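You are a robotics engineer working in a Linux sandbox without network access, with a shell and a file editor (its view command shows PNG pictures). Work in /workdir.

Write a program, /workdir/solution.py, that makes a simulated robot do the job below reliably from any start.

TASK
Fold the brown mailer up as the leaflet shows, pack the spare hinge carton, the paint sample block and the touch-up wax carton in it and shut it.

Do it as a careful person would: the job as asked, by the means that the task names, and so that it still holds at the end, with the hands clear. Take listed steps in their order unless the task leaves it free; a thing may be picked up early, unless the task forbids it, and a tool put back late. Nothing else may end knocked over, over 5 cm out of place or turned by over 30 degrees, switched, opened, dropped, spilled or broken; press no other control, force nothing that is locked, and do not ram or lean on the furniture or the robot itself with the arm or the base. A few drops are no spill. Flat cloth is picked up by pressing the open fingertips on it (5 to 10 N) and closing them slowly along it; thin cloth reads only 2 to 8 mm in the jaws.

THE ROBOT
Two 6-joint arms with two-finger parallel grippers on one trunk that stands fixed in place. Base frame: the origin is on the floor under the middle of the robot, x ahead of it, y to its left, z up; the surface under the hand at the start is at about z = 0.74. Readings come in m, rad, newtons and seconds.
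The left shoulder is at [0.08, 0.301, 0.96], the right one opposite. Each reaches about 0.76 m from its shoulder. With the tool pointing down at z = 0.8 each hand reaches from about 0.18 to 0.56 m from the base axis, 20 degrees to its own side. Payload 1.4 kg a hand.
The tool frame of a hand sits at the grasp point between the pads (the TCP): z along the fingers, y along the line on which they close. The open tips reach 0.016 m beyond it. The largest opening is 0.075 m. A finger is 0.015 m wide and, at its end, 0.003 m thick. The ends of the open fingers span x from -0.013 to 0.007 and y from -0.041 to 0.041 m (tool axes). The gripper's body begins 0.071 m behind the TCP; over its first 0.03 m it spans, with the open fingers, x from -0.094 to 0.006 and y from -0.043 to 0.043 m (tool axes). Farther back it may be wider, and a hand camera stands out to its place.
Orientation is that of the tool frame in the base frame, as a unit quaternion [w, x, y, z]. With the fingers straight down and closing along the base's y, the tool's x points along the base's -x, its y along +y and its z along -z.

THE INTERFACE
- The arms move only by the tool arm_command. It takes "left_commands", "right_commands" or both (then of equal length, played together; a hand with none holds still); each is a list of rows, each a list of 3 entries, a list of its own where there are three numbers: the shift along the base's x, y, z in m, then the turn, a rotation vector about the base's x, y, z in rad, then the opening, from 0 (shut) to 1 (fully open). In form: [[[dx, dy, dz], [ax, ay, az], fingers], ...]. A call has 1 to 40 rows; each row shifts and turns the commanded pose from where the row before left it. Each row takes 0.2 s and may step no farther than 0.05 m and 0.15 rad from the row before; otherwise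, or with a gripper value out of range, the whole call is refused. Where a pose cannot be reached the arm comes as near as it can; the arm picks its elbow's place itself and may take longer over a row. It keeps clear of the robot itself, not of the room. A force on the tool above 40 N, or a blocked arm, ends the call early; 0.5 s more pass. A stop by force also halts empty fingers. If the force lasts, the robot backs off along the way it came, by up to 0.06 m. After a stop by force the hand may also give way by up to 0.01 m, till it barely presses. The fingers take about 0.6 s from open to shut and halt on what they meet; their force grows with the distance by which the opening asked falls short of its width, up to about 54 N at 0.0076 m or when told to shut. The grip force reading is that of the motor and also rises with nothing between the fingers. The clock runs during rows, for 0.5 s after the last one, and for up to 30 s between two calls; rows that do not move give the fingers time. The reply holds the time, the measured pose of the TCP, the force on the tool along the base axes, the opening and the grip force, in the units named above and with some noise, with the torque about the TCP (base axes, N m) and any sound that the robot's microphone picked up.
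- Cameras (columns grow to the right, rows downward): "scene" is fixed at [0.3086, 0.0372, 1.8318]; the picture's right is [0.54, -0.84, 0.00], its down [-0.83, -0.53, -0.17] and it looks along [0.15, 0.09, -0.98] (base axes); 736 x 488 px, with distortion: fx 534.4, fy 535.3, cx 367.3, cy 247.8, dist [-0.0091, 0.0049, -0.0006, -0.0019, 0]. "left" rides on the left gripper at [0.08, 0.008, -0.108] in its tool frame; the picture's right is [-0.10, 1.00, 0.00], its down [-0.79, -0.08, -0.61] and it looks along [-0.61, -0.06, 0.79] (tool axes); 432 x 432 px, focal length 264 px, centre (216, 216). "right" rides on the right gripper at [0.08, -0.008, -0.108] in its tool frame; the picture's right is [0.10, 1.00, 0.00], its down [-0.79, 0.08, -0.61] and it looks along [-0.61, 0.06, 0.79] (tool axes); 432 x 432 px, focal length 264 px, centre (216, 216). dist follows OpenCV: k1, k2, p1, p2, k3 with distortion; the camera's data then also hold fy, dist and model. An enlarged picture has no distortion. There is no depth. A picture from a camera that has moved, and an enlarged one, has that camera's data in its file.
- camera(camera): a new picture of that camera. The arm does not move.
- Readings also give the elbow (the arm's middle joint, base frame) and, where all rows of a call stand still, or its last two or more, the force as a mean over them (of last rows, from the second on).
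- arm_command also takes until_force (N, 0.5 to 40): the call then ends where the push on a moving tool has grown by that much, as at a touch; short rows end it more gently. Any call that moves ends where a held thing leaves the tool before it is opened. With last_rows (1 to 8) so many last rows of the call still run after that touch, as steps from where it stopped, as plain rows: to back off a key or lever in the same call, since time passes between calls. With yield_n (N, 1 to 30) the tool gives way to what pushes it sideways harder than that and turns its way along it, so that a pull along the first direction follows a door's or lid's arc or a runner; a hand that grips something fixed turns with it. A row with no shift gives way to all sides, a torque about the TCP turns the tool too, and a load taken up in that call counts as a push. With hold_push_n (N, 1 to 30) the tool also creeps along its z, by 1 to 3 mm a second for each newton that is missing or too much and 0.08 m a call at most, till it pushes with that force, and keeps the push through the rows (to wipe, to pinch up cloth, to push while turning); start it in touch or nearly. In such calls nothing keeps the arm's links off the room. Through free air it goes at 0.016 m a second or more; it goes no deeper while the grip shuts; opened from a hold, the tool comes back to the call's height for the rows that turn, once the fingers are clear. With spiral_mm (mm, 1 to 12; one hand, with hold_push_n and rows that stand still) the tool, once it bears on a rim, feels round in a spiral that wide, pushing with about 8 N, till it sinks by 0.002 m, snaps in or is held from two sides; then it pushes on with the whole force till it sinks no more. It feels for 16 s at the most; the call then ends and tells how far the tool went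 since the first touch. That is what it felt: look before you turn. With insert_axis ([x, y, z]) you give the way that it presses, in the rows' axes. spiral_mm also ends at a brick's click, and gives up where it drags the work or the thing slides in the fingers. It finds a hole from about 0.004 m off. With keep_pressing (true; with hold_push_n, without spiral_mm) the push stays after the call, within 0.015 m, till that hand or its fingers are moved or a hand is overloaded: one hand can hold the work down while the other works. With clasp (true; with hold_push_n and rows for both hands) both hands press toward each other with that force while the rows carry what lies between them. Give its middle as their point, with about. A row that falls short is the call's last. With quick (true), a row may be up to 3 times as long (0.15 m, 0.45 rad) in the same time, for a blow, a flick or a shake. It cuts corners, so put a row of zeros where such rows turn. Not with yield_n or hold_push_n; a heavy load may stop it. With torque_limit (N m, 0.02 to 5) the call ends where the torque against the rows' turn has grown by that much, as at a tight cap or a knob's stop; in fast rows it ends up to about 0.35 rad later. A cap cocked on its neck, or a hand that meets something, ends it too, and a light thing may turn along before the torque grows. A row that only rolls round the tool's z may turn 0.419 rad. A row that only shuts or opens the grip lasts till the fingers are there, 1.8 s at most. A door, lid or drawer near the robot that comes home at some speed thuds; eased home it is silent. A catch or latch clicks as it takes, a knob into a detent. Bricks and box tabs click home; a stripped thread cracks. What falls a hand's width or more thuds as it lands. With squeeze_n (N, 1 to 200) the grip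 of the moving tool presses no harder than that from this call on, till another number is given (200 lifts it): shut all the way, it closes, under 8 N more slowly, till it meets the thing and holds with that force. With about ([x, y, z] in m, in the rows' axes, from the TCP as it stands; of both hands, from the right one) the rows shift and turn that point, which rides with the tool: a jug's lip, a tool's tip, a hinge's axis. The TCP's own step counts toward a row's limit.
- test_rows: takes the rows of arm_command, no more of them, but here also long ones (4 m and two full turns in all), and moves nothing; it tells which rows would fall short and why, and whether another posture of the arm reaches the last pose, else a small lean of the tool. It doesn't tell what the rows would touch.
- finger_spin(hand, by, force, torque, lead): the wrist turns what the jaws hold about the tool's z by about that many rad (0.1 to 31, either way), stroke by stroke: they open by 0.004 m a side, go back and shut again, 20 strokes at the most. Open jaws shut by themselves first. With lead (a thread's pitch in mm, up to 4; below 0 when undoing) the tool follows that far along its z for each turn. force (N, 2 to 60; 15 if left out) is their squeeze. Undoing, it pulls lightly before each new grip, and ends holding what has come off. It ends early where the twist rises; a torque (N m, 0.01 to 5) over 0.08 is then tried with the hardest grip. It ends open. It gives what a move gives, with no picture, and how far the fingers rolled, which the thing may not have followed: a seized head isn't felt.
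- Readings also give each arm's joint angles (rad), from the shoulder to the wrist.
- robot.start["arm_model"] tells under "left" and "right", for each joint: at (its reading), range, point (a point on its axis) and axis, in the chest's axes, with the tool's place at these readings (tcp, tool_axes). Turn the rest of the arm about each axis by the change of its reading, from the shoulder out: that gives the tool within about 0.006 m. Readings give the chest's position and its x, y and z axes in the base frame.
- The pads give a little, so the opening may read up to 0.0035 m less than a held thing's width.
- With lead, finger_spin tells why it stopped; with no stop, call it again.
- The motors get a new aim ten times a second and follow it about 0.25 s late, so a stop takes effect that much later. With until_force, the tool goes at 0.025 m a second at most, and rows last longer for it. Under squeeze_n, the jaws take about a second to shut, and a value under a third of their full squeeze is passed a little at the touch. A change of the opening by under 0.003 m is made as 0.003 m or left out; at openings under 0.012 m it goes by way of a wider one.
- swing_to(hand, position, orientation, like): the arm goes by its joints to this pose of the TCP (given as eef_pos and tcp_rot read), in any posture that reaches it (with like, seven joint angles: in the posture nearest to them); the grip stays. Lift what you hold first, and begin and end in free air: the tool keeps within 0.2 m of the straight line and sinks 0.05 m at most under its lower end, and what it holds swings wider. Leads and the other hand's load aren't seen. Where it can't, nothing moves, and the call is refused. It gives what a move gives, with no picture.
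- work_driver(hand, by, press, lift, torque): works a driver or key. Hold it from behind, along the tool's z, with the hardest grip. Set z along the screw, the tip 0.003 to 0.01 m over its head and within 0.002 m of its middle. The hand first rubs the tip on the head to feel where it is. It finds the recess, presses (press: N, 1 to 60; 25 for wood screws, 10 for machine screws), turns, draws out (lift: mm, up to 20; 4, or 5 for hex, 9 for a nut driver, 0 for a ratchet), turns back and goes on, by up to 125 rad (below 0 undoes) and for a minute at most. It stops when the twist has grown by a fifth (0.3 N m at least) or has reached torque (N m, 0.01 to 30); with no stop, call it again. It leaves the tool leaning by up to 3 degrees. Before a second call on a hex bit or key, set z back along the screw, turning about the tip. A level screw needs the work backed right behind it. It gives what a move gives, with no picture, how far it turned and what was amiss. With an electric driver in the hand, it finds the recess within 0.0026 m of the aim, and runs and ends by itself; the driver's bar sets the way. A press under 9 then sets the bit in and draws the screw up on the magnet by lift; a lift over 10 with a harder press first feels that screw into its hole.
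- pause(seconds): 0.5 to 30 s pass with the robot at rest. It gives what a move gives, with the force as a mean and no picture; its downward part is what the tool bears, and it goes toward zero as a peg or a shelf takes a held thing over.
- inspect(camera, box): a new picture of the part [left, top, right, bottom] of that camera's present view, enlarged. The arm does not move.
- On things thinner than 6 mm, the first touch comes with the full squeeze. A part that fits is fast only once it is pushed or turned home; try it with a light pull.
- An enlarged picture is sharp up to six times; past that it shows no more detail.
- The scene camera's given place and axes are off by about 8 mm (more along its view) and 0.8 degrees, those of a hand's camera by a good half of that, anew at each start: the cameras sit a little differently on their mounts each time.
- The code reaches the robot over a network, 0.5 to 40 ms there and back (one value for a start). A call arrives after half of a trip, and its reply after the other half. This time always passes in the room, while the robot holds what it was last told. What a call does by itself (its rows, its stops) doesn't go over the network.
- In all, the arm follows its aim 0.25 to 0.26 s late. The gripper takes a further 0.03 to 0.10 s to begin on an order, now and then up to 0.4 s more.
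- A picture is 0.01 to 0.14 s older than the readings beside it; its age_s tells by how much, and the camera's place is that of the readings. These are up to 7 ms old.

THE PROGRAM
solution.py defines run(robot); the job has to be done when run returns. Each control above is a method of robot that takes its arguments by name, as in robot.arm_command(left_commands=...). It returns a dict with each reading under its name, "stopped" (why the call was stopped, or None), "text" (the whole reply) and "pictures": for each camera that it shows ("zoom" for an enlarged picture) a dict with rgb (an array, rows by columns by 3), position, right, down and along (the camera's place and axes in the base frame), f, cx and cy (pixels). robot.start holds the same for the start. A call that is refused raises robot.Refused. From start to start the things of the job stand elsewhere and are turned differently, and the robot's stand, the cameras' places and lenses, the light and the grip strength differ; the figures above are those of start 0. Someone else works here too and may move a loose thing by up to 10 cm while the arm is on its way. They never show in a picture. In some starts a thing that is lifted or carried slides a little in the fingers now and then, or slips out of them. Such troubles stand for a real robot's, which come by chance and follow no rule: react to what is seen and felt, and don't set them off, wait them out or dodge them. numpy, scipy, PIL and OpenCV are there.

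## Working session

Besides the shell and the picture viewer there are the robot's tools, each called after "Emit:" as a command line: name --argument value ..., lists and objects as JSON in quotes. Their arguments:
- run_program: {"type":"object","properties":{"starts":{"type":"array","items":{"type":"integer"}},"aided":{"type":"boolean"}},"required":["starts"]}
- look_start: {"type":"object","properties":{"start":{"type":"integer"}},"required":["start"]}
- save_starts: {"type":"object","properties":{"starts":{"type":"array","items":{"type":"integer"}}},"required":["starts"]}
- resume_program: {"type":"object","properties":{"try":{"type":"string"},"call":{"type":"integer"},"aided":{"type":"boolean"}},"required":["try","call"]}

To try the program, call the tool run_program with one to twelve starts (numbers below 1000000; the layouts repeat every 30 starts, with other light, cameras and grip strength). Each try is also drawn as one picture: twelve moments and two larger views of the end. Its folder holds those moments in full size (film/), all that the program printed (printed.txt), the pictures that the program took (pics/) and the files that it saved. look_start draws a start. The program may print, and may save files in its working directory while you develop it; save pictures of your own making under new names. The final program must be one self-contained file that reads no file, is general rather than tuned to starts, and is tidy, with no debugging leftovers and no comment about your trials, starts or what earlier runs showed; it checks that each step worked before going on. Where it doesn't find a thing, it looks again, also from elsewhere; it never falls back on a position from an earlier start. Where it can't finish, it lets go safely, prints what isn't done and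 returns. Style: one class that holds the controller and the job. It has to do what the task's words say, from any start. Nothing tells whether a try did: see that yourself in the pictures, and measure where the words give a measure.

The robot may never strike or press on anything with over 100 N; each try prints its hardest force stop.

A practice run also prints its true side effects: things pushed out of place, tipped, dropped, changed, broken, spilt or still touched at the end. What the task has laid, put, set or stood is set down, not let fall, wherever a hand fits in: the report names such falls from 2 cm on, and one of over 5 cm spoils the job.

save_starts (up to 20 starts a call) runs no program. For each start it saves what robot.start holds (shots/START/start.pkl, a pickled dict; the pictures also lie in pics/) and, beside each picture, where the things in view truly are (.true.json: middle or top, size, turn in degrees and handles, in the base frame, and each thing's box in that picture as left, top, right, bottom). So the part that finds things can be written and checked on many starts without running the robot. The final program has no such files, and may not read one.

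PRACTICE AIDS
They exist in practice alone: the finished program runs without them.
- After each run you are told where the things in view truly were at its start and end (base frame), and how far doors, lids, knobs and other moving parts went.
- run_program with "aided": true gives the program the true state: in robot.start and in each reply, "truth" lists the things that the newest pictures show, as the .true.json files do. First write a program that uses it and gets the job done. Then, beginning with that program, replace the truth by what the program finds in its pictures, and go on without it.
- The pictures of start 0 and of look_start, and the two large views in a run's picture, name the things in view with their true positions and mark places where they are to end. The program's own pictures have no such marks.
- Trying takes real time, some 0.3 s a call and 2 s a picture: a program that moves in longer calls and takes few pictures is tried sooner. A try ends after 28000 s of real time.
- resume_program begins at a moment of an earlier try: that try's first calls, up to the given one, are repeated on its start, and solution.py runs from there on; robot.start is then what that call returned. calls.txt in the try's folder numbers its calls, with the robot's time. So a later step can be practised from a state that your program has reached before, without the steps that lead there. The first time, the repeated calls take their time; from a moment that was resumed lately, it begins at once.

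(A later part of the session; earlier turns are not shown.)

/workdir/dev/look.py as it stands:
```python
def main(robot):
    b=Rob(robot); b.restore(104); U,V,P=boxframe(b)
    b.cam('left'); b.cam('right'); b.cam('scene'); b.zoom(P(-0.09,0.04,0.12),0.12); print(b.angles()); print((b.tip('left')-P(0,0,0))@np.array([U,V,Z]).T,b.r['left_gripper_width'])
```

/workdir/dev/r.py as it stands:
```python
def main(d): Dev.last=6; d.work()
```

```bash
cd /workdir; cat src/walls.py src/look.py; cat dev/dev.py dev/r.sh; ls dev; ls runs | tail -30
```

```text
    # ---- Raising the front and back walls; the lid lies to the left ----

    def slide_blank(self, x, y, yaw):
        """Slides the flat blank toward this pose under the tips of both hands, as far as they reach in one go."""
        outline = np.array([self.place(u / 1000, v / 1000, 0) for panel in PANELS.values() for u, v in panel[3]])
        centre, whole, plans = self.place(0, 0, 0), wrap(yaw - self.box[3]), []
        for limit, pair in itertools.product((70, 50, 30, 15), itertools.combinations(HOLDS, 2)):
            angle, poses = np.clip(whole, -limit, limit), []
            for k in np.linspace(0, 1, 8):
                Q = turn(Z, k * angle)
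                shift = centre + k * min(1, limit / 30) * ([x, y, TABLE] - centre) - Q @ centre
                shift[0] = min(shift[0], self.table.far - 0.012 - (outline @ Q[0]).max()) if k else 0
                poses.append((Q, shift))
            lines = np.array([[Q @ self.place(u, v, CARD) + shift for Q, shift in poses] for u, v in pair])
            lines = lines[np.argsort(-lines[:, 4, 1])]
            apart = (lines[0, :, 1] - lines[1, :, 1]).min()
            if lines[..., 0].min() > max(0.25, self.table.near + 0.01) and apart > 0.16:
                plans.append((-apart - abs(angle) / 150 - limit / 1e4, angle, poses[-1], lines))
        for _, angle, (Q, shift), lines in sorted(plans, key=lambda plan: plan[0]):
            axes = [stance(outward(h), 20, np.clip(150 * (line[:, 0].mean() - 0.36), 0, 30)) for h, line in zip(HANDS, lines)]
            if all(self.free_air(p, R, 0) and self.posture(h, p + z * Z, R, 0.05) is not None
                   for h, line, R in zip(HANDS, lines, axes) for p in line[::7] for z in (0, 0.07)):
                break
        else:
            raise RuntimeError('the flat mailer is out of reach')
        paths = {}
        self.rest(*HANDS)
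        for h, line, R in zip(HANDS, lines, axes):
            self.swing(h, line[0] + 0.07 * Z, R, 0)
            paths[h] = [to(line[0], force=-2 * Z), to(force=-4 * Z, rows=2)]
            paths[h] += [to(b, force=3 * unit(b - a) - 4 * Z) for a, b in zip(line, line[1:])]
            paths[h] += [to(force=paths[h][-1].force, rows=3), to(rows=3), to(line[-1] + 0.07 * Z)]
        self.move(paths, 0.015)
        self.box[[0, 1, 3]] = *(Q @ centre + shift)[:2], wrap(self.box[3] + angle)
        self.doubt[[0, 1, 3]] = 0.005, 0.005, 30
        self.rest(*HANDS)

    def pry_lid(self):
        """Presses on the flap's edge, edge-on, and lifts it by friction, so that the lid stays off the table."""
        h, (_, V, _, P) = 'left', self.frame('left')
        self.hold_blank()
        x, length = near_side(V), 0.1767
        R = turn(np.cross(x, V), -12) @ turn(np.cross(x, Z), -15) @ lean(V, 12, x)
        hinge = P(-0.02, 0.1263, 0) - R @ [0.004, OPEN / 2 * np.sign(R[:, 1] @ V), 0]
        self.swing(h, hinge + (length + 0.018) * V + 0.05 * Z, R, OPEN)
        self.move({h: [to(hinge + (length + 0.016) * V), to(force=-4 * Z, rows=3)]}, 0.012, wait=3)
        hinge[2] = self.tip(h)[2]
        edge = hinge + length * V
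        self.move({h: [to(edge, force=-3.5 * Z - 3 * V, rows=4), to(force=-3.5 * Z - 9 * V, rows=4),
                       to(force=-3.5 * Z - 9 * V, rows=2), to(edge + 0.002 * Z, force=-9 * V, rows=2)]})
        if (edge - self.tip(h)) @ V > 0.02:
            raise RuntimeError('the finger slid over the edge of the flap')
        path = []
        for angle in np.linspace(0, 40, 10)[1:]:
            r, t = polar(V, angle)
            path.append(to(hinge + 0.004 * Z + length * r, force=1.7 * min(1, angle / 18) * t - 9 * r))
        self.move({h: path}, 0.003, wait=1)
        self.move({h: [to(rows=4), to(path[-1].p + 0.02 * V), to(path[-1].p + 0.076 * V + 0.01 * Z)]}, 0.02)
        self.swing(h, P(0, 0.36, 0.12), slant(V, 55), 0)
        self.expect('lid', 6, 6)

    def slip_under(self, h, edge, d, depth, height=0.0):
        """Slides the fingertips under a raised edge that faces d: along the table, or that high over it."""
        p, push = edge + (CARD + height) * Z, 0 if height else 2
        self.move({h: to(edge + 0.02 * d + 0.04 * Z, slant(d, 55), 0)}, 0.04, 0.14)
        self.move({h: [to(p + 0.02 * d), to(force=-push * Z, rows=2), to(p - depth * d, force=-push * (Z + 0.75 * d))]}, 0.01, wait=1)

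    def sweep(self, h, hinge, d, path, torque, push=0, speed=0.012):
        """Turns a panel with the fingertips behind it, along a path of (angle, radius, the hand's lean)."""
        points = []
        for a, b in zip(path, path[1:]):
            for angle, radius, tilt in np.linspace(a, b, int(abs(b[0] - a[0]) // 12) + 3)[1:]:
                r, t = polar(d, angle)
                force = torque / radius * min(1, angle / 18)
                rub = push + 0.8 * force * (b[1] < a[1] - 0.01)
                points.append(to(hinge + radius * r - 0.004 * t, slant(d, tilt), 0, force * t - rub * r))
        self.move({h: points}, speed, wait=2)

    def bend_back(self):
        """Gets under the lid and gives the back wall a first bend. The right hand holds the base."""
        h, (_, V, _, P) = 'left', self.frame('left')
        if self.arms['right'].goal.force[2] > -1:
            self.hold_blank()
            self.swing(h, P(0, 0.36, 0.12), slant(V, 55), 0)
        self.slip_under(h, P(0, 0.303, 0), V, 0.013)
        self.sweep(h, P(0, 0.0615, CARD / 2), V, [(2, 0.228, 55), (22, 0.225, 76), (22, 0.13, 78)], 0.15)
        self.sweep(h, P(0, 0.0615, CARD / 2), V, [(22, 0.13, 78), (46, 0.13, 72)], 0.33)
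        self.move({h: [to(P(0, 0.22, 0.055), slant(V, 76)), to(P(0, 0.33, 0.05)), to(P(0, 0.33, 0.15), slant(V, 15))]}, 0.03)
        self.shift('right', 0.05 * Z, -0.16 * V, speed=0.03)
        self.expect('back', 10, 6)
        self.expect('lid', 14, 6)

    def fold_walls(self):
        """Overfolds the front and back walls so that they spring back to upright."""
        (_, V, _, P), u = self.frame('left'), -0.035
        front, back = P(u, -0.0615, CARD / 2), P(u, 0.0615, CARD / 2)
        self.swing('left', P(0, 0.13, 0.14), slant(V, 15), 0)
        self.press('left', P(0, 0.1, CARD), slant(V, 15), -5 * Z, 0.05)
        self.slip_under('right', P(u, -0.126, 0), -V, 0.013)
        self.shift('left', 0.04 * Z)
        self.press('left', P(u, 0.005, CARD), slant(V, 28), -22 * Z)
        self.sweep('right', front, -V, [(5, 0.052, 55), (45, 0.052, 55)], 0.33, 2, 0.008)
        self.expect('front', 48, 10)
        self.look()
        if self.fold('front') < 25:
            raise RuntimeError('the finger missed the front wall')
        self.sweep('right', front, -V, [(45, 0.052, 55), (90, 0.05, 55), (120, 0.05, 60)], 0.33, 0, 0.008)
        self.sweep('right', front, -V, [(120, 0.05, 60), (143, 0.05, 65)], 0.45, 0, 0.008)
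        self.move({'right': to(force=3 * V - 12 * Z, rows=3)})
        self.shift('left', 0.04 * Z)
        self.move({'left': [to(P(0, 0.13, 0.14)), to(P(0, 0.33, 0.15)), to(P(0, 0.33, 0.05), slant(V, 76))]}, 0.03)
        self.sweep('left', back, V, [(10, 0.26, 76), (22, 0.13, 78)], 0.1)
        self.sweep('left', back, V, [(22, 0.13, 78), (38, 0.12, 78), (65, 0.11, 72), (75, 0.048, 68)], 0.3)
        self.sweep('left', back, V, [(75, 0.048, 68), (115, 0.05, 55)], 0.33)
        self.sweep('left', back, V, [(115, 0.05, 55), (143, 0.052, 45)], 0.4, 0, 0.008)
        self.press_walls(19, 24)

    def wall_paths(self):
        """For both hands, the way from beside the upright long walls to where these are overfolded."""
        (_, V, _, P), paths = self.frame('left'), {}
        for h, d, last in (('left', V, 45), ('right', -V, 55)):
            hinge = P(-0.035, 0, CARD / 2) + 0.0615 * d
            paths[h] = [to(hinge + 0.05 * Z + 0.06 * d, slant(d, 60), 0, rows=4)]
            for angle, tilt in np.linspace((76, 60), (138, last), 7):
                r, t = polar(d, angle)
                paths[h].append(to(hinge + 0.05 * r - 0.004 * t, slant(d, tilt), 0, 6 * max(0, (angle - 85) / 55) * t, 3))
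        return paths

    def press_walls(self, front, back):
        """Presses on the overfolded long walls with these forces, and lets them rise together."""
        V = self.frame('left')[1]
        self.move({'left': to(force=-back * Z - 6 * V, rows=6), 'right': to(R=slant(-V, 55), force=-front * Z + 6 * V)}, wait=5)
        self.pause(10)
        self.move({h: path[::-1] for h, path in self.wall_paths().items()}, wait=2)
        for name in NAMES:
            if name in ('front', 'back'):
                self.expect(name, 91, 6)
            elif 'ear' in name:
                self.expect(name, -25, 15)
        self.expect('lid', 0, 4)
        self.doubt[[0, 1, 3]] = 0.008, 0.008, 3

    def refold_walls(self):
        """Overfolds the long walls once more, and harder on one that has sprung back too far."""
        paths = self.wall_paths()
        for h, path in paths.items():
            self.swing(h, path[0].p + 0.05 * outward(h) + 0.05 * Z, path[0].R, 0)
        self.move(paths)
        self.press_walls(*(force + np.clip(90 - self.fold(name), 0, 6) for name, force in (('front', 19), ('back', 24))))

    def carry(self, x, y, yaw):
        """Takes the mailer by its front wall and slides it toward this pose, turning it by 55 degrees at most."""
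        h, (U, V, _, P) = 'right', self.frame('right')
        angle, start = np.clip(wrap(yaw - self.box[3]), -55, 55), P(0, 0, 0)
        p, R = P(0.045, -0.064, 0.042), lean(-V, 3, U if self.box[3] < -35 else -U)
        self.swing(h, p + 0.07 * Z, R, OPEN / 2)
        self.move({h: [to(p), to(width=0, rows=6)]}, 0.015, squeeze_n=15)
        self.move({h: [to(start + k * ([x, y, TABLE] - start) + turn(Z, k * angle) @ (p - start), turn(Z, k * angle) @ R)
                       for k in np.linspace(0, 1, 7)[1:]]}, 0.015, 0.08, wait=2)
        self.move({h: [to(width=OPEN / 2, rows=4), to(self.arms[h].goal.p + 0.07 * Z)]}, 0.02)
        self.box[[0, 1, 3]] = x, y, self.box[3] + angle
        self.doubt[[0, 1, 3]] = 0.008, 0.008, 4
        self.expect('back', self.fold('back'), 4)
        self.rest(h)

    def hold_blank(self):
        """Holds the flat base down with the right hand."""
        _, V, _, P = self.frame('right')
        self.swing('right', P(0, -0.02, 0.08), slant(-V, 35), 0)
        self.press('right', P(0, -0.02, CARD), slant(-V, 35), 2 * V - 18 * Z)
    # ---- Keeping track of the mailer ----

    def place(self, u, v, z):
        """A point of the mailer frame in the base frame."""
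        return np.r_[self.box[:2], TABLE + z] + u * heading(self.box[3]) + v * heading(self.box[3] + 90)

    def frame(self, h):
        """The mailer's u and v, the sign of u on the side of hand h when the lid is farthest away, and place."""
        return heading(self.box[3]), heading(self.box[3] + 90), -1 if h == 'left' else 1, self.place

    def fold(self, name):
        return self.box[5 + NAMES.index(name)]

    def expect(self, name, angle, doubt):
        """Notes where a panel should now stand, for the next look to begin from."""
        self.box[5 + NAMES.index(name)], self.doubt[5 + NAMES.index(name)] = angle, doubt

    def look(self, *closer):
        """Updates the mailer's state from new pictures, and seeks it afresh if it is not where it was left."""
        flat = self.fold('front') < 30
        scene = self.view('scene', self.place(0, 0.07 if flat else 0.03, 0.03), 0.3 if flat else 0.22)
        views = [scene, *(closer or [self.view(h) for h in HANDS if self.watches(h)])]
        if self.doubt[3] > 5:
            yaws = self.box[3] + np.arange(-74, 75, 2.0)
            self.box[:4] = self.seek_blank(scene, self.place(0, 0, CARD), 0.12, yaws, np.diag([0.005] * 6)).box[:4]
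            self.doubt[3] = 3
        fit = self.follow(views, self.box)
        if fit.score < 40:
            scene = self.view('scene', self.place(0, 0.03, 0.03), 0.36)
            starts = [np.r_[self.box[:4] + [x, y, 0, yaw], self.box[4:]]
                      for x, y, yaw in itertools.product(np.arange(-3, 4) * 0.035, np.arange(-3, 4) * 0.035, (0, -14, 14))]
            doubt = np.maximum(self.doubt, np.r_[0.012, 0.012, 0, 5, np.zeros(len(NAMES) + 1)])
            best = max((self.match([scene], box, doubt) for box in starts), key=lambda f: f.score)
            fit = max(fit, self.follow([scene, *views[1:]], best.box), key=lambda f: f.score)
        if fit.score < 20:
            raise RuntimeError('the mailer is not seen')
        self.box, self.doubt = fit.box, 0 * self.doubt
        return views

    def point(self, name, u, v, box=None):
        """Where the point (u, v) of the flat blank is now; it lies on that panel."""
        R, t = self.panel_frames(self.box if box is None else box)
        return R[NAMES.index(name)] @ [u, v, 0] + t[NAMES.index(name)]

    def match(self, views, box, doubt):
        """The fit of the mailer's state to the scene camera's view and the hands' views."""
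        unsure = np.flatnonzero(doubt)
        eyes = [[0.0004] * 3 + [0.0003] * 3] + [[0.0015] * 3 + [0.006] * 3] * (len(views) - 1)
        spread = np.diag(np.r_[doubt[unsure], np.ravel(eyes)])
        box_spread = np.zeros((len(box), len(spread)))
        box_spread[unsure] = spread[:len(unsure)]
        return self.fit(views, box, box_spread, np.split(spread[len(unsure):], len(views)))

    def support(self, views, box, k):
        """How well the pictures show the edges of panel k and of what it carries."""
        total = 0
        for view in views:
            lines = self.lines(view, box, self.carries[self.owner, k] > 0)
            if len(lines.piece):
                total += np.log(gaussian_filter1d(self.evidence(view, lines, 10), 1.5, axis=1)[:, 10].clip(0.6)).sum()
        return total

    def watches(self, h):
        """Whether a hand is off the mailer, with its camera on it."""
        goal = self.arms[h].goal
        ray = self.place(0, 0.03, 0.03) - goal.p - goal.R @ EYE
        return not goal.force.any() and 0.15 < np.linalg.norm(ray) < 0.55 and unit(ray) @ goal.R @ SIGHT > cos(45)

    def follow(self, views, expected):
        """The fit nearest to the expected state; panels in much doubt are tried at all angles."""
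        least = np.r_[0.002, 0.002, 0, 0.7, 0, 0, np.where(np.abs(expected[6:]) > 3, 1.5, 0.5) * self.loose[1:]]
        doubt = np.maximum(self.doubt, least)
        near = np.r_[least[:6], np.minimum(doubt[6:], 3)]
        fit = self.match(views, expected, doubt)
        if fit.score == 0:
            return fit
        best = fit.score + 6
        for chain, states in RIVALS.items():
            folds = [5 + NAMES.index(name) for name in chain]
            for state in states if self.doubt[folds].min() >= 4 else []:
                box = expected.copy()
                box[folds] = state
                rival = self.match(views, box, doubt)
                if rival.score > best:
                    fit, expected, best = rival, box, rival.score
        box = fit.box.copy()
        for k in np.flatnonzero(self.doubt[6:] >= 5) + 1:
            angles = np.r_[box[5 + k], np.arange(*SPANS.get(NAMES[k].rstrip('+-'), (0, 110)), 2)]
            gains = [self.support(fit.views, np.r_[box[:5 + k], a, box[6 + k:]], k) for a in angles]
            box[5 + k] = angles[np.argmax(gains - np.minimum(((angles - expected[5 + k]) / doubt[5 + k]) ** 2 / 2, 8))]
        return self.match(views, box, near)

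    def peek(self, h):
        """Looks at the ends of the long walls from the side of hand h."""
        U, V, s, P = self.frame(h)
        R = stance(s * U, 43, -3)
        self.move({h: to(P(s * 0.27, -0.07, 0.26) - R @ EYE, R, 0)}, 0.04, 0.14, wait=2)
        for name in ('front', 'back', 'lid'):
            self.doubt[5 + NAMES.index(name)] = max(self.doubt[5 + NAMES.index(name)], 3)
        self.look(self.view(h, P(s * 0.085, 0.005, 0.05), 0.11))
        self.stand_by(h)

    def loosen(self, *names):
        """Names the panels that the next steps can move; the others are taken to stay as they are."""
        self.loose = np.isin(NAMES, names)
import pickle,glob,sys,traceback,copy,time
np.set_printoptions(precision=3,suppress=True,linewidth=200)
TN={'front':'front wall','back':'back wall','lid':'lid','flap':'tuck flap'}
for _s,_w in(('-','left'),('+','right')):
    for _a,_b in(('front ear','front ear'),('back ear','back ear'),('wing','lid wing'),('outer','outer wall'),('top','wall top'),('inner','inner wall')): TN[_a+_s]=_w+' '+_b
AB={n:{'front':'FW','back':'BW','lid':'L','flap':'TF'}.get(n) or ''.join(w[0] for w in n[:-1].split()).upper()+n[-1] for n in NAMES[1:]}
def mm(x): return np.round(1000*np.asarray(x)).astype(int)
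def diff(b,t,tol=1.5):
    return '%d,%d/%.1f '%(*mm(b[:2]-t[:2]),wrap(b[3]-t[3]))+' '.join('%s:%.0f(%.0f)'%(AB[n],b[6+i],t[6+i]) for i,n in enumerate(NAMES[1:]) if abs(b[6+i]-t[6+i])>(tol if i<2 else 2.5*tol))
class Proxy:
    def __init__(s,robot): s.r=robot; s.start=robot.start; s.Refused=robot.Refused; s.n=0; s.T={}; s.seen=set(); s.take(robot.start)
    def take(s,r):
        s.seen=set()
        for t in r.get('truth') or []: n=t['name'].replace('brown mailer ',''); s.T[n]=t; s.seen.add(n)
        return r
    def __getattr__(s,k):
        def f(**kw):
            s.n+=1; r=s.take(getattr(s.r,k)(**kw))
            if k in('camera','inspect'): s.pic=list(r['pictures'].values())[0] if len(r['pictures'])==1 else r['pictures']['zoom' if k=='inspect' else kw['camera']]
            if r.get('stopped'): print('#%d STOP'%s.n,r['stopped'][:140],r['left_joint angles'],r['right_joint angles'],file=s.f)
            return r
        return f
STEPS='get_ready raise_walls fold_ears fold_sides pack_goods fold_lid shut_lid'.split()
class Dev(Packer):
    gauge=None; step=0; last=6; depth=0
    def __init__(s,robot):
        robot=Proxy(robot); s.f=open('log.txt','w',buffering=1); s.data=[]; robot.f=s.f
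        if 'arm_model' in robot.start and robot.start['time']<1: super().__init__(robot); return
        key=(robot.start['time'],robot.start['left_joint angles'])
        best=min(((abs(k[0]-key[0])+np.abs(np.subtract(k[1],key[1])).sum(),-int(f.split('/')[-2][:3]),f,k) for f in glob.glob('/workdir/runs/*_start%s/snaps.pkl'%open('/workdir/dev/resume').read().strip()) if int(f.split('/')[-2][:3])>121 for k in pickle.load(open(f,'rb'))))
        d=pickle.load(open(best[2],'rb'))[best[3]]; robot.n,T=d.pop('proxy'); robot.T={**T,**robot.T}
        s.spans={}; s.pressed=False; s.__dict__.update(d); s.robot=robot; s.cut_pieces(); s.note('resumed',best[2],best[0]); s.depth=0
    def note(s,*a): print('#%d'%s.robot.n,*a,file=s.f)
    def snap(s,name):
        s.pause(0.5); key=(s.reading['time'],tuple(s.reading['left_joint angles']))
        d=copy.deepcopy({k:v for k,v in s.__dict__.items() if k not in('robot','f','data','keys','reading','scene')}); d['proxy']=(s.robot.n,copy.deepcopy(s.robot.T)); d['scene']=s.scene; d['name']=name
        d['reading']={k:v for k,v in s.reading.items() if k!='pictures'}
        s.keys={**getattr(s,'keys',{}),key:d}; pickle.dump(s.keys,open('snaps.pkl','wb')); s.note('SNAP',name,s.angles())
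    def true_box(s):
        T=s.robot.T; m=T['brown mailer']
        return np.array([*m['centre'][:2],0,m['yaw'],0,0]+[T.get(TN[n],{'now':0})['now'] for n in NAMES[1:]],float)
    def angles(s,only=None):
        T=s.robot.T
        if 'brown mailer' not in T: return ''
        m=T['brown mailer']
        return ' '.join('%s=%.0f'%(AB[n],T[TN[n]]['now'])+('' if TN[n] in s.robot.seen else '?') for n in NAMES[1:] if TN[n] in T and abs(T[TN[n]]['now'])>1)+' @%d,%d/%.0f'%(*mm(m['centre'][:2]),m['yaw'])+(' t%d'%m['tilt'] if m['tilt'] else '')
    def where(s,k=2):
        fr=sys._getframe(k); names=[]
        while fr and len(names)<3 and fr.f_code.co_name!='main':
            if fr.f_code.co_name not in('<lambda>','ensure','attempt','run'): names.append(fr.f_code.co_name)
            fr=fr.f_back
        return '<'.join(names)
    def move(s,paths,*a,**k):
        try: super().move(paths,*a,**k)
        finally: s.note('  ',s.where(),*[f"{h[0]} e{mm(s.tip(h)-s.arms[h].goal.p)} F{np.round(s.arms[h].goal.force).astype(int)} w{1000*s.width(h):.0f}" for h in paths],s.reading.get('heard',''),s.angles())
    def view(s,camera,target=None,radius=None):
        v=super().view(camera,target,radius); v.camera=camera; v.pic=s.robot.pic; return v
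    def mapped(s):
        t=s.true_box(); c0,c1,da=s.gauge; t[:3]=c1+turn(Z,da)@(t[:3]-c0); t[3]=wrap(t[3]+da); return t
    def mapped_goods(s,n):
        T=s.robot.T[n]; c0,c1,da=s.gauge; p=c1+turn(Z,da)@(np.r_[T['centre'][:2],0]-c0); return p+TABLE*Z,T['yaw']+da
    def calibrate(s):
        super().calibrate()
        if s.robot.T: t=s.true_box(); s.gauge=(t[:3].copy(),s.box[:3].copy(),wrap(s.box[3]-t[3])); s.note('gauge',s.gauge,s.table)
    def keep(s,views): return [dict(camera=v.camera,eye=v.eye,axes=v.axes,pic={**{k:x for k,x in v.pic.items() if k!='rgb'},'png':cv2.imencode('.png',np.ascontiguousarray(v.pic['rgb'],np.uint8))[1]}) for v in views]
    def follow(s,*a):
        f=super().follow(*a); s.score=f.score; return f
    def look(s,*closer):
        box,doubt,t0=s.box.copy(),s.doubt.copy(),time.process_time(); views=super().look(*closer); t=s.mapped() if s.gauge else s.box
        s.data.append(dict(n=s.robot.n,views=s.keep(views),box=box,doubt=doubt,loose=s.loose.copy(),true=t.copy(),got=s.box.copy(),where=s.where(),closer=len(closer)))
        s.note('LOOK%d'%(len(s.data)-1),''.join(v.camera[0] for v in views),'s%.0f %.0fs'%(s.score,time.process_time()-t0),diff(s.box,t),'|',s.angles() or diff(s.box,0*t)); return views
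    def attempt(s,what,action):
        s.note('TRY',what); s.depth+=1
        def act():
            try: action()
            except Exception as e: s.note('TROUBLE',what,e,'<'.join(f.name for f in traceback.extract_tb(e.__traceback__)[:0:-1])); raise
        try: super().attempt(what,act)
        finally: s.depth-=1
        s.snap(what)
    def packed(s,name):
        r=super().packed(name); t=''
        if s.gauge: T=s.mapped_goods(name); t=mm(turn(Z,-s.box[3])@(T[0]-s.place(0,0,0)))[:2],round(wrap(T[1]-s.box[3]-90,180))
        s.note('PACKED',name,r and mm(s.spans[name]),t); return r
    def square_walls(s,h):
        super().square_walls(h); s.note('SQUARED %.1f %.1f'%(s.fold('front'),s.fold('back')),s.gauge and s.true_box()[6:8])
def _stepper(i,name):
    def f(s):
        if s.depth: return getattr(Packer,name)(s)
        if i<s.step or i>s.last: return
        s.note('STEP',name)
        try: getattr(Packer,name)(s)
        except Exception: s.note('SETBACK',traceback.format_exc()[-700:]); raise
        s.step=i+1; pickle.dump(s.data,open('data.pkl','wb'))
    return f
for _i,_n in enumerate(STEPS): setattr(Dev,_n,_stepper(_i,_n))
def run(robot):
    d=Dev(robot)
    try: main(d)
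    except Exception as e: d.note(traceback.format_exc()[-900:]); print('FAILED',repr(e)[:200])
    d.note('END',d.angles()); pickle.dump(d.data,open('data.pkl','wb'))
# r.sh [LAST]: dev build that runs the job up to that step number (0..6)
cd /workdir; echo "def main(d): Dev.last=${1:-6}; d.work()" > dev/r.py; python3 dev/build.py r
build.py
cal1.py
cal2.py
cal3.py
dev.py
dev_old.py
dry.py
dry2.py
dryall.sh
e1.py
e2.py
e3.py
e4.py
e5.py
e6.py
e7.py
e8.py
e9.py
ed.py
f1.py
f2.py
g1.py
g2.py
g3.py
g4.py
g5.py
g6.py
g7.py
g8.py
geo.py
h1.py
h10.py
h11.py
h12.py
h13.py
h14.py
h15.py
h2.py
h3.py
h4.py
h5.py
h6.py
h7.py
h8.py
h9.py
i1.py
i2.py
j1.py
j2.py
j3.py
j4.py
j5.py
k1.py
k2.py
k3.py
k4.py
k5.py
k6.py
k7.py
k8.py
k9.py
l1.py
l2.py
lg.py
lib.py
lk.py
look.py
m1.py
m2.py
mc.py
mk.sh
mont.py
n1.py
n2.py
n3.py
n4.py
opt.py
plot.py
prims.py
r.py
r.sh
resume
s1.py
show.py
snap.py
sum.py
t0.py
t1.py
t2.py
t3.py
t4.py
t5.py
util.py
vis.py
122_start12
122_start13
122_start3
122_start4
122_start7
122_start9
123_start12
124_start12
125_start12
126_start0
126_start1
126_start14
126_start15
126_start16
126_start17
126_start18
126_start5
126_start7
126_start8
127_start14
128_start14
128_start16
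128_start19
128_start20
128_start21
128_start22
128_start23
128_start24
128_start25
128_start26
```

```bash
cd /workdir; cat dev/lg.py; for s in 16 20 26; do echo == $s; grep -n -A22 "SNAP fold the flap" runs/128_start$s/log.txt | sed -e 's/ FW=.*L=/ L=/' -e 's/ [FB]E[-+]=[0-9?]*//g' -e 's/ [OTI][-+]=[0-9?]*//g' | cut -c1-170 | head -24; done
```

```text
"""lg.py RUN_START from-regex [to-regex] [skip-regex]: compact log, only changed angles"""
import sys,re
r,s=sys.argv[1].split('_'); L=open('/workdir/runs/%03d_start%s/log.txt'%(int(r),s)).read().splitlines()
a=sys.argv+['']*4; on=False; last={}
print('==',sys.argv[1])
for l in L:
    if not l.startswith('#'): continue
    if not on and re.search(a[2],l): on=True
    m=re.search(r' ((?:[A-Z]+[+-]?=-?\d+\?? )*)@(\S+)( t\d+)?$',l); ch=''
    if m:
        cur={k:v.rstrip('?') for k,v in(x.split('=') for x in m[1].split())}; cur['@']=m[2]+(m[3] or '')
        for k in last:
            if k not in cur: cur[k]='0'
        if on and re.search(a[4] or 'swing<|rest<|rest ',l): continue
        ch=' '.join((k+'='+v).replace('@=','@') for k,v in cur.items() if last.get(k,'0')!=v and(k=='@' or abs(int(v)-int(last.get(k,0)))>1 or not on))
        last={k:(v if k=='@' or not on or abs(int(v)-int(last.get(k,0)))>1 else last.get(k,'0')) for k,v in cur.items()}; l=l[:m.start()]
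    if on:
        print(re.sub(r'\s+',' ',re.sub(r'<\S+','',l).replace('[ ','[').replace('F[0 0 0]','').replace(' w0',''))[:150].replace('[ ','['),ch)
        if a[3] and re.search(a[3],l): break
== 16
493:#558 SNAP fold the flap L=-20 TF=82? W-=90 W+=90? @403,7/-88
494-#558 STEP shut_lid
495-#558 TRY shut the lid
496-#559    swing<lower_lid<shut r e[-5 -1 -5] F[0 0 0] w46  L=-20 TF=82 W-=90 W+=90 @403,7/-88
497-#560    track<lower_lid<shut r e[2 1 0] F[0 0 0] w46  L=-20 TF=82 W-=90 W+=90 @403,7/-88
498-#561    track<lower_lid<shut r e[-4 -4 -5] F[0 0 0] w46  L=-20 TF=82 W-=90 W+=90 @403,7/-88
499-#562    track<lower_lid<shut r e[ 4 -1  1] F[0 0 1] w46  L=-21 TF=85 W-=90 W+=90 @403,7/-88
500-#563    track<lower_lid<shut r e[4 4 6] F[ 0  0 -1] w51  L=-20 TF=88 W-=90 W+=90 @403,7/-88
501-#564    track<lower_lid<shut r e[-2  2 -1] F[ 0  0 -2] w54  L=-14 TF=110 W-=90 W+=90 @403,7/-88
502-#565    track<lower_lid<shut r e[2 3 1] F[ 0  0 -3] w50  L=-13 TF=119 W-=90 W+=90 @403,7/-88
503-#566    track<lower_lid<shut r e[0 3 2] F[ 0  0 -4] w44  L=-13 TF=126 W-=90 W+=90 @403,7/-88
504-#567    track<lower_lid<shut r e[2 0 3] F[ 0 -1 -3] w33  L=-6 TF=134 W-=90 W+=90 @403,7/-88
505-#568    track<lower_lid<shut r e[-12  -4 -12] F[-1  0 -3] w33  L=14 TF=141 W-=90 W+=90 @403,7/-88
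506-#569    track<lower_lid<shut r e[ -8  -4 -10] F[ 0 -1 -2] w33  L=21 TF=140 W-=90 W+=90 @403,7/-88
507-#570    track<lower_lid<shut r e[-3 -5 -8] F[ 0 -1 -1] w33  L=24 TF=140 W-=90 W+=90 @403,7/-88
508-#571    leave_front<release<lower_lid l e[ 9 -7  9] F[0 0 0] w35  L=20 TF=141 W-=78 W+=90 @406,8/-92
509-#572    swing<leave_front<release l e[5 1 1] F[0 0 0] w35  L=20 TF=141 W-=78 W+=90 @406,8/-92
510-#573    track<lower_lid<shut r e[ 5 -4  7] F[ 0 -1  0] w33  L=22 TF=144 W-=78 W+=90 @406,8/-92 t3
511-#574    track<lower_lid<shut r e[15 -2 22] F[ 0  0 -1] w33  L=22 TF=153 W-=78 W+=90 @406,8/-92 t6
512-#575    track<lower_lid<shut r e[28  0 36] F[ 0  1 -3] w34  L=23 TF=164 W-=78 W+=90 @406,8/-92 t6
513-#575 TROUBLE shut the lid the right hand is blocked track<lower_lid<shut
514-#576    retreat<shut_lid<f l e[0 0 3] F[0 0 0] w47  L=22 TF=164 W-=78 W+=90 @405,8/-92 t6
515-#577    retreat<shut_lid<f l e[3 1 2] F[0 0 0] w47  L=22 TF=164 W-=78 W+=90 @405,8/-92 t6
== 20
551:#606 SNAP fold the flap L=-20 TF=79? W-=90 W+=90? @412,-14/-93
552-#606 STEP shut_lid
553-#606 TRY shut the lid
554-#607    swing<lower_lid<shut r e[-2  0 -2] F[0 0 0] w45  L=-20 TF=79 W-=90 W+=90 @412,-14/-93
555-#608    track<lower_lid<shut r e[1 0 0] F[0 0 0] w45  L=-20 TF=79 W-=90 W+=90 @412,-14/-93
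556-#609    track<lower_lid<shut r e[-5 -3 -2] F[0 0 0] w45  L=-20 TF=79 W-=90 W+=90 @412,-14/-93
557-#610    track<lower_lid<shut r e[ 2 -2  1] F[0 0 0] w45  L=-20 TF=82 W-=90 W+=90 @412,-14/-93
558-#611    track<lower_lid<shut r e[5 1 2] F[ 0  0 -1] w50  L=-19 TF=92 W-=90 W+=90 @412,-14/-93
559-#612    track<lower_lid<shut r e[8 0 1] F[ 0  0 -3] w54  L=-17 TF=109 W-=90 W+=90 @412,-14/-93
560-#613    track<lower_lid<shut r e[5 1 2] F[ 0  0 -4] w50  L=-12 TF=122 W-=90 W+=90 @412,-14/-93
561-#614    track<lower_lid<shut r e[-5  1 -5] F[-1  0 -4] w44  L=-13 TF=132 W-=90 W+=90 @412,-14/-93
562-#615    track<lower_lid<shut r e[6 1 8] F[-1  0 -2] w31  L=-8 TF=135 W-=90 W+=90 @412,-14/-93
563-#616    track<lower_lid<shut r e[-15  -2  -9] F[-1  0 -3] w31  L=15 TF=140 W-=90 W+=90 @412,-14/-93
564-#617    track<lower_lid<shut r e[-7 -2 -6] F[ 0  0 -3] w31  L=20 TF=140 W-=90 W+=90 @412,-14/-93
565-#618    track<lower_lid<shut r e[ 3 -3 -1] F[ 0  0 -2] w32  L=20 TF=141 W-=90 W+=90 @412,-14/-93
566-#619    leave_front<release<lower_lid l e[ 8 -6  6] F[0 0 0] w35  L=20 TF=141 W-=87 W+=90 @414,-14/-96
567-#620    swing<leave_front<release l e[ 5 -1  2] F[0 0 0] w35  L=21 TF=141 W-=87 W+=90 @414,-14/-96
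568-#621    track<lower_lid<shut r e[-6 -3 -3] F[ 0  0 -2] w32  L=31 TF=139 W-=87 W+=90 @411,-14/-96
569-#622    track<lower_lid<shut r e[-5 -3 -4] F[ 0  0 -2] w32  L=41 TF=138 W-=88 W+=90 @411,-14/-96
570-#623    track<lower_lid<shut r e[-6 -2 -9] F[ 1  1 -3] w32  L=52 TF=139 W-=88 W+=90 @411,-14/-96
571-#624    track<lower_lid<shut r e[-4 -1 -9] F[ 1  1 -2] w32  L=59 TF=139 W-=88 W+=90 @411,-14/-96
572-#625    track<lower_lid<shut r e[-1 -2 -2] F[ 0  0 -1] w32  L=60 TF=139 W-=88 W+=90 @411,-14/-96
573-#626    track<lower_lid<shut r e[ 2 -1  3] F[ 1  0 -1] w32  L=63 TF=139 W-=88 W+=90 @412,-14/-96
== 26
571:#629 SNAP fold the flap L=-21 TF=80? W-=89 W+=90? @413,-13/-92
572-#629 STEP shut_lid
573-#629 TRY shut the lid
574-#630    swing<lower_lid<shut r e[0 0 1] F[0 0 0] w45  L=-21 TF=80 W-=89 W+=90 @413,-13/-92
575-#631    track<lower_lid<shut r e[ 2 -1  1] F[0 0 0] w45  L=-21 TF=80 W-=89 W+=90 @413,-13/-92
576-#632    track<lower_lid<shut r e[-6 -4 -6] F[0 0 0] w45  L=-21 TF=80 W-=89 W+=90 @413,-13/-92
577-#633    track<lower_lid<shut r e[ 1 -1  0] F[0 0 0] w45  L=-21 TF=82 W-=89 W+=90 @413,-13/-92
578-#634    track<lower_lid<shut r e[2 3 5] F[ 0  0 -1] w50  L=-19 TF=88 W-=89 W+=90 @413,-13/-92
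579-#635    track<lower_lid<shut r e[5 2 3] F[ 0  0 -2] w53  L=-18 TF=105 W-=89 W+=90 @413,-13/-92
580-#636    track<lower_lid<shut r e[6 2 5] F[ 0  0 -4] w49  L=-16 TF=119 W-=89 W+=90 @413,-13/-92
581-#637    track<lower_lid<shut r e[3 2 2] F[ 0  0 -4] w46  L=-16 TF=132 W-=89 W+=90 @413,-13/-92
582-#638    track<lower_lid<shut r e[7 1 8] F[-1  0 -3] w33  L=-11 TF=136 W-=89 W+=90 @413,-13/-92
583-#639    track<lower_lid<shut r e[-21  -3  -8] F[-1  0 -4] w33  L=17 TF=136 W-=89 W+=90 @413,-13/-92
584-#640    track<lower_lid<shut r e[-6 -2 -7] F[ 0  0 -4] w33  L=18 TF=141 W-=89 W+=90 @413,-13/-92
585-#641    track<lower_lid<shut r e[ 4 -2 -4] F[ 0  0 -3] w33  L=18 TF=145 W-=89 W+=90 @412,-14/-92
586-#642    leave_front<release<lower_lid l e[ 8 -4  7] F[0 0 0] w35  L=19 TF=144 W-=76 W+=90 @415,-14/-95
587-#643    swing<leave_front<release l e[3 1 3] F[0 0 0] w35  L=20 TF=144 W-=76 W+=90 @415,-14/-95
588-#644    track<lower_lid<shut r e[-2 -3  0] F[-1  0 -2] w33  L=22 TF=147 W-=76 W+=90 @399,-13/-92
589-#645    track<lower_lid<shut r e[10 -1 15] F[ 0  0 -3] w33  L=22 TF=158 W-=76 W+=90 @399,-13/-92 t2
590-#646    track<lower_lid<shut r e[19  5 27] F[ 0  1 -4] w34  L=23 TF=170 W-=76 W+=90 @385,-8/-92
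591-#646 TROUBLE shut the lid the right hand is blocked track<lower_lid<shut
592-#647    retreat<shut_lid<f l e[1 0 4] F[0 0 0] w47  L=23 TF=171 W-=76 W+=90 @385,-8/-92
593-#648    retreat<shut_lid<f l e[5 2 2] F[0 0 0] w47  L=23 TF=171 W-=76 W+=90 @385,-8/-92
```

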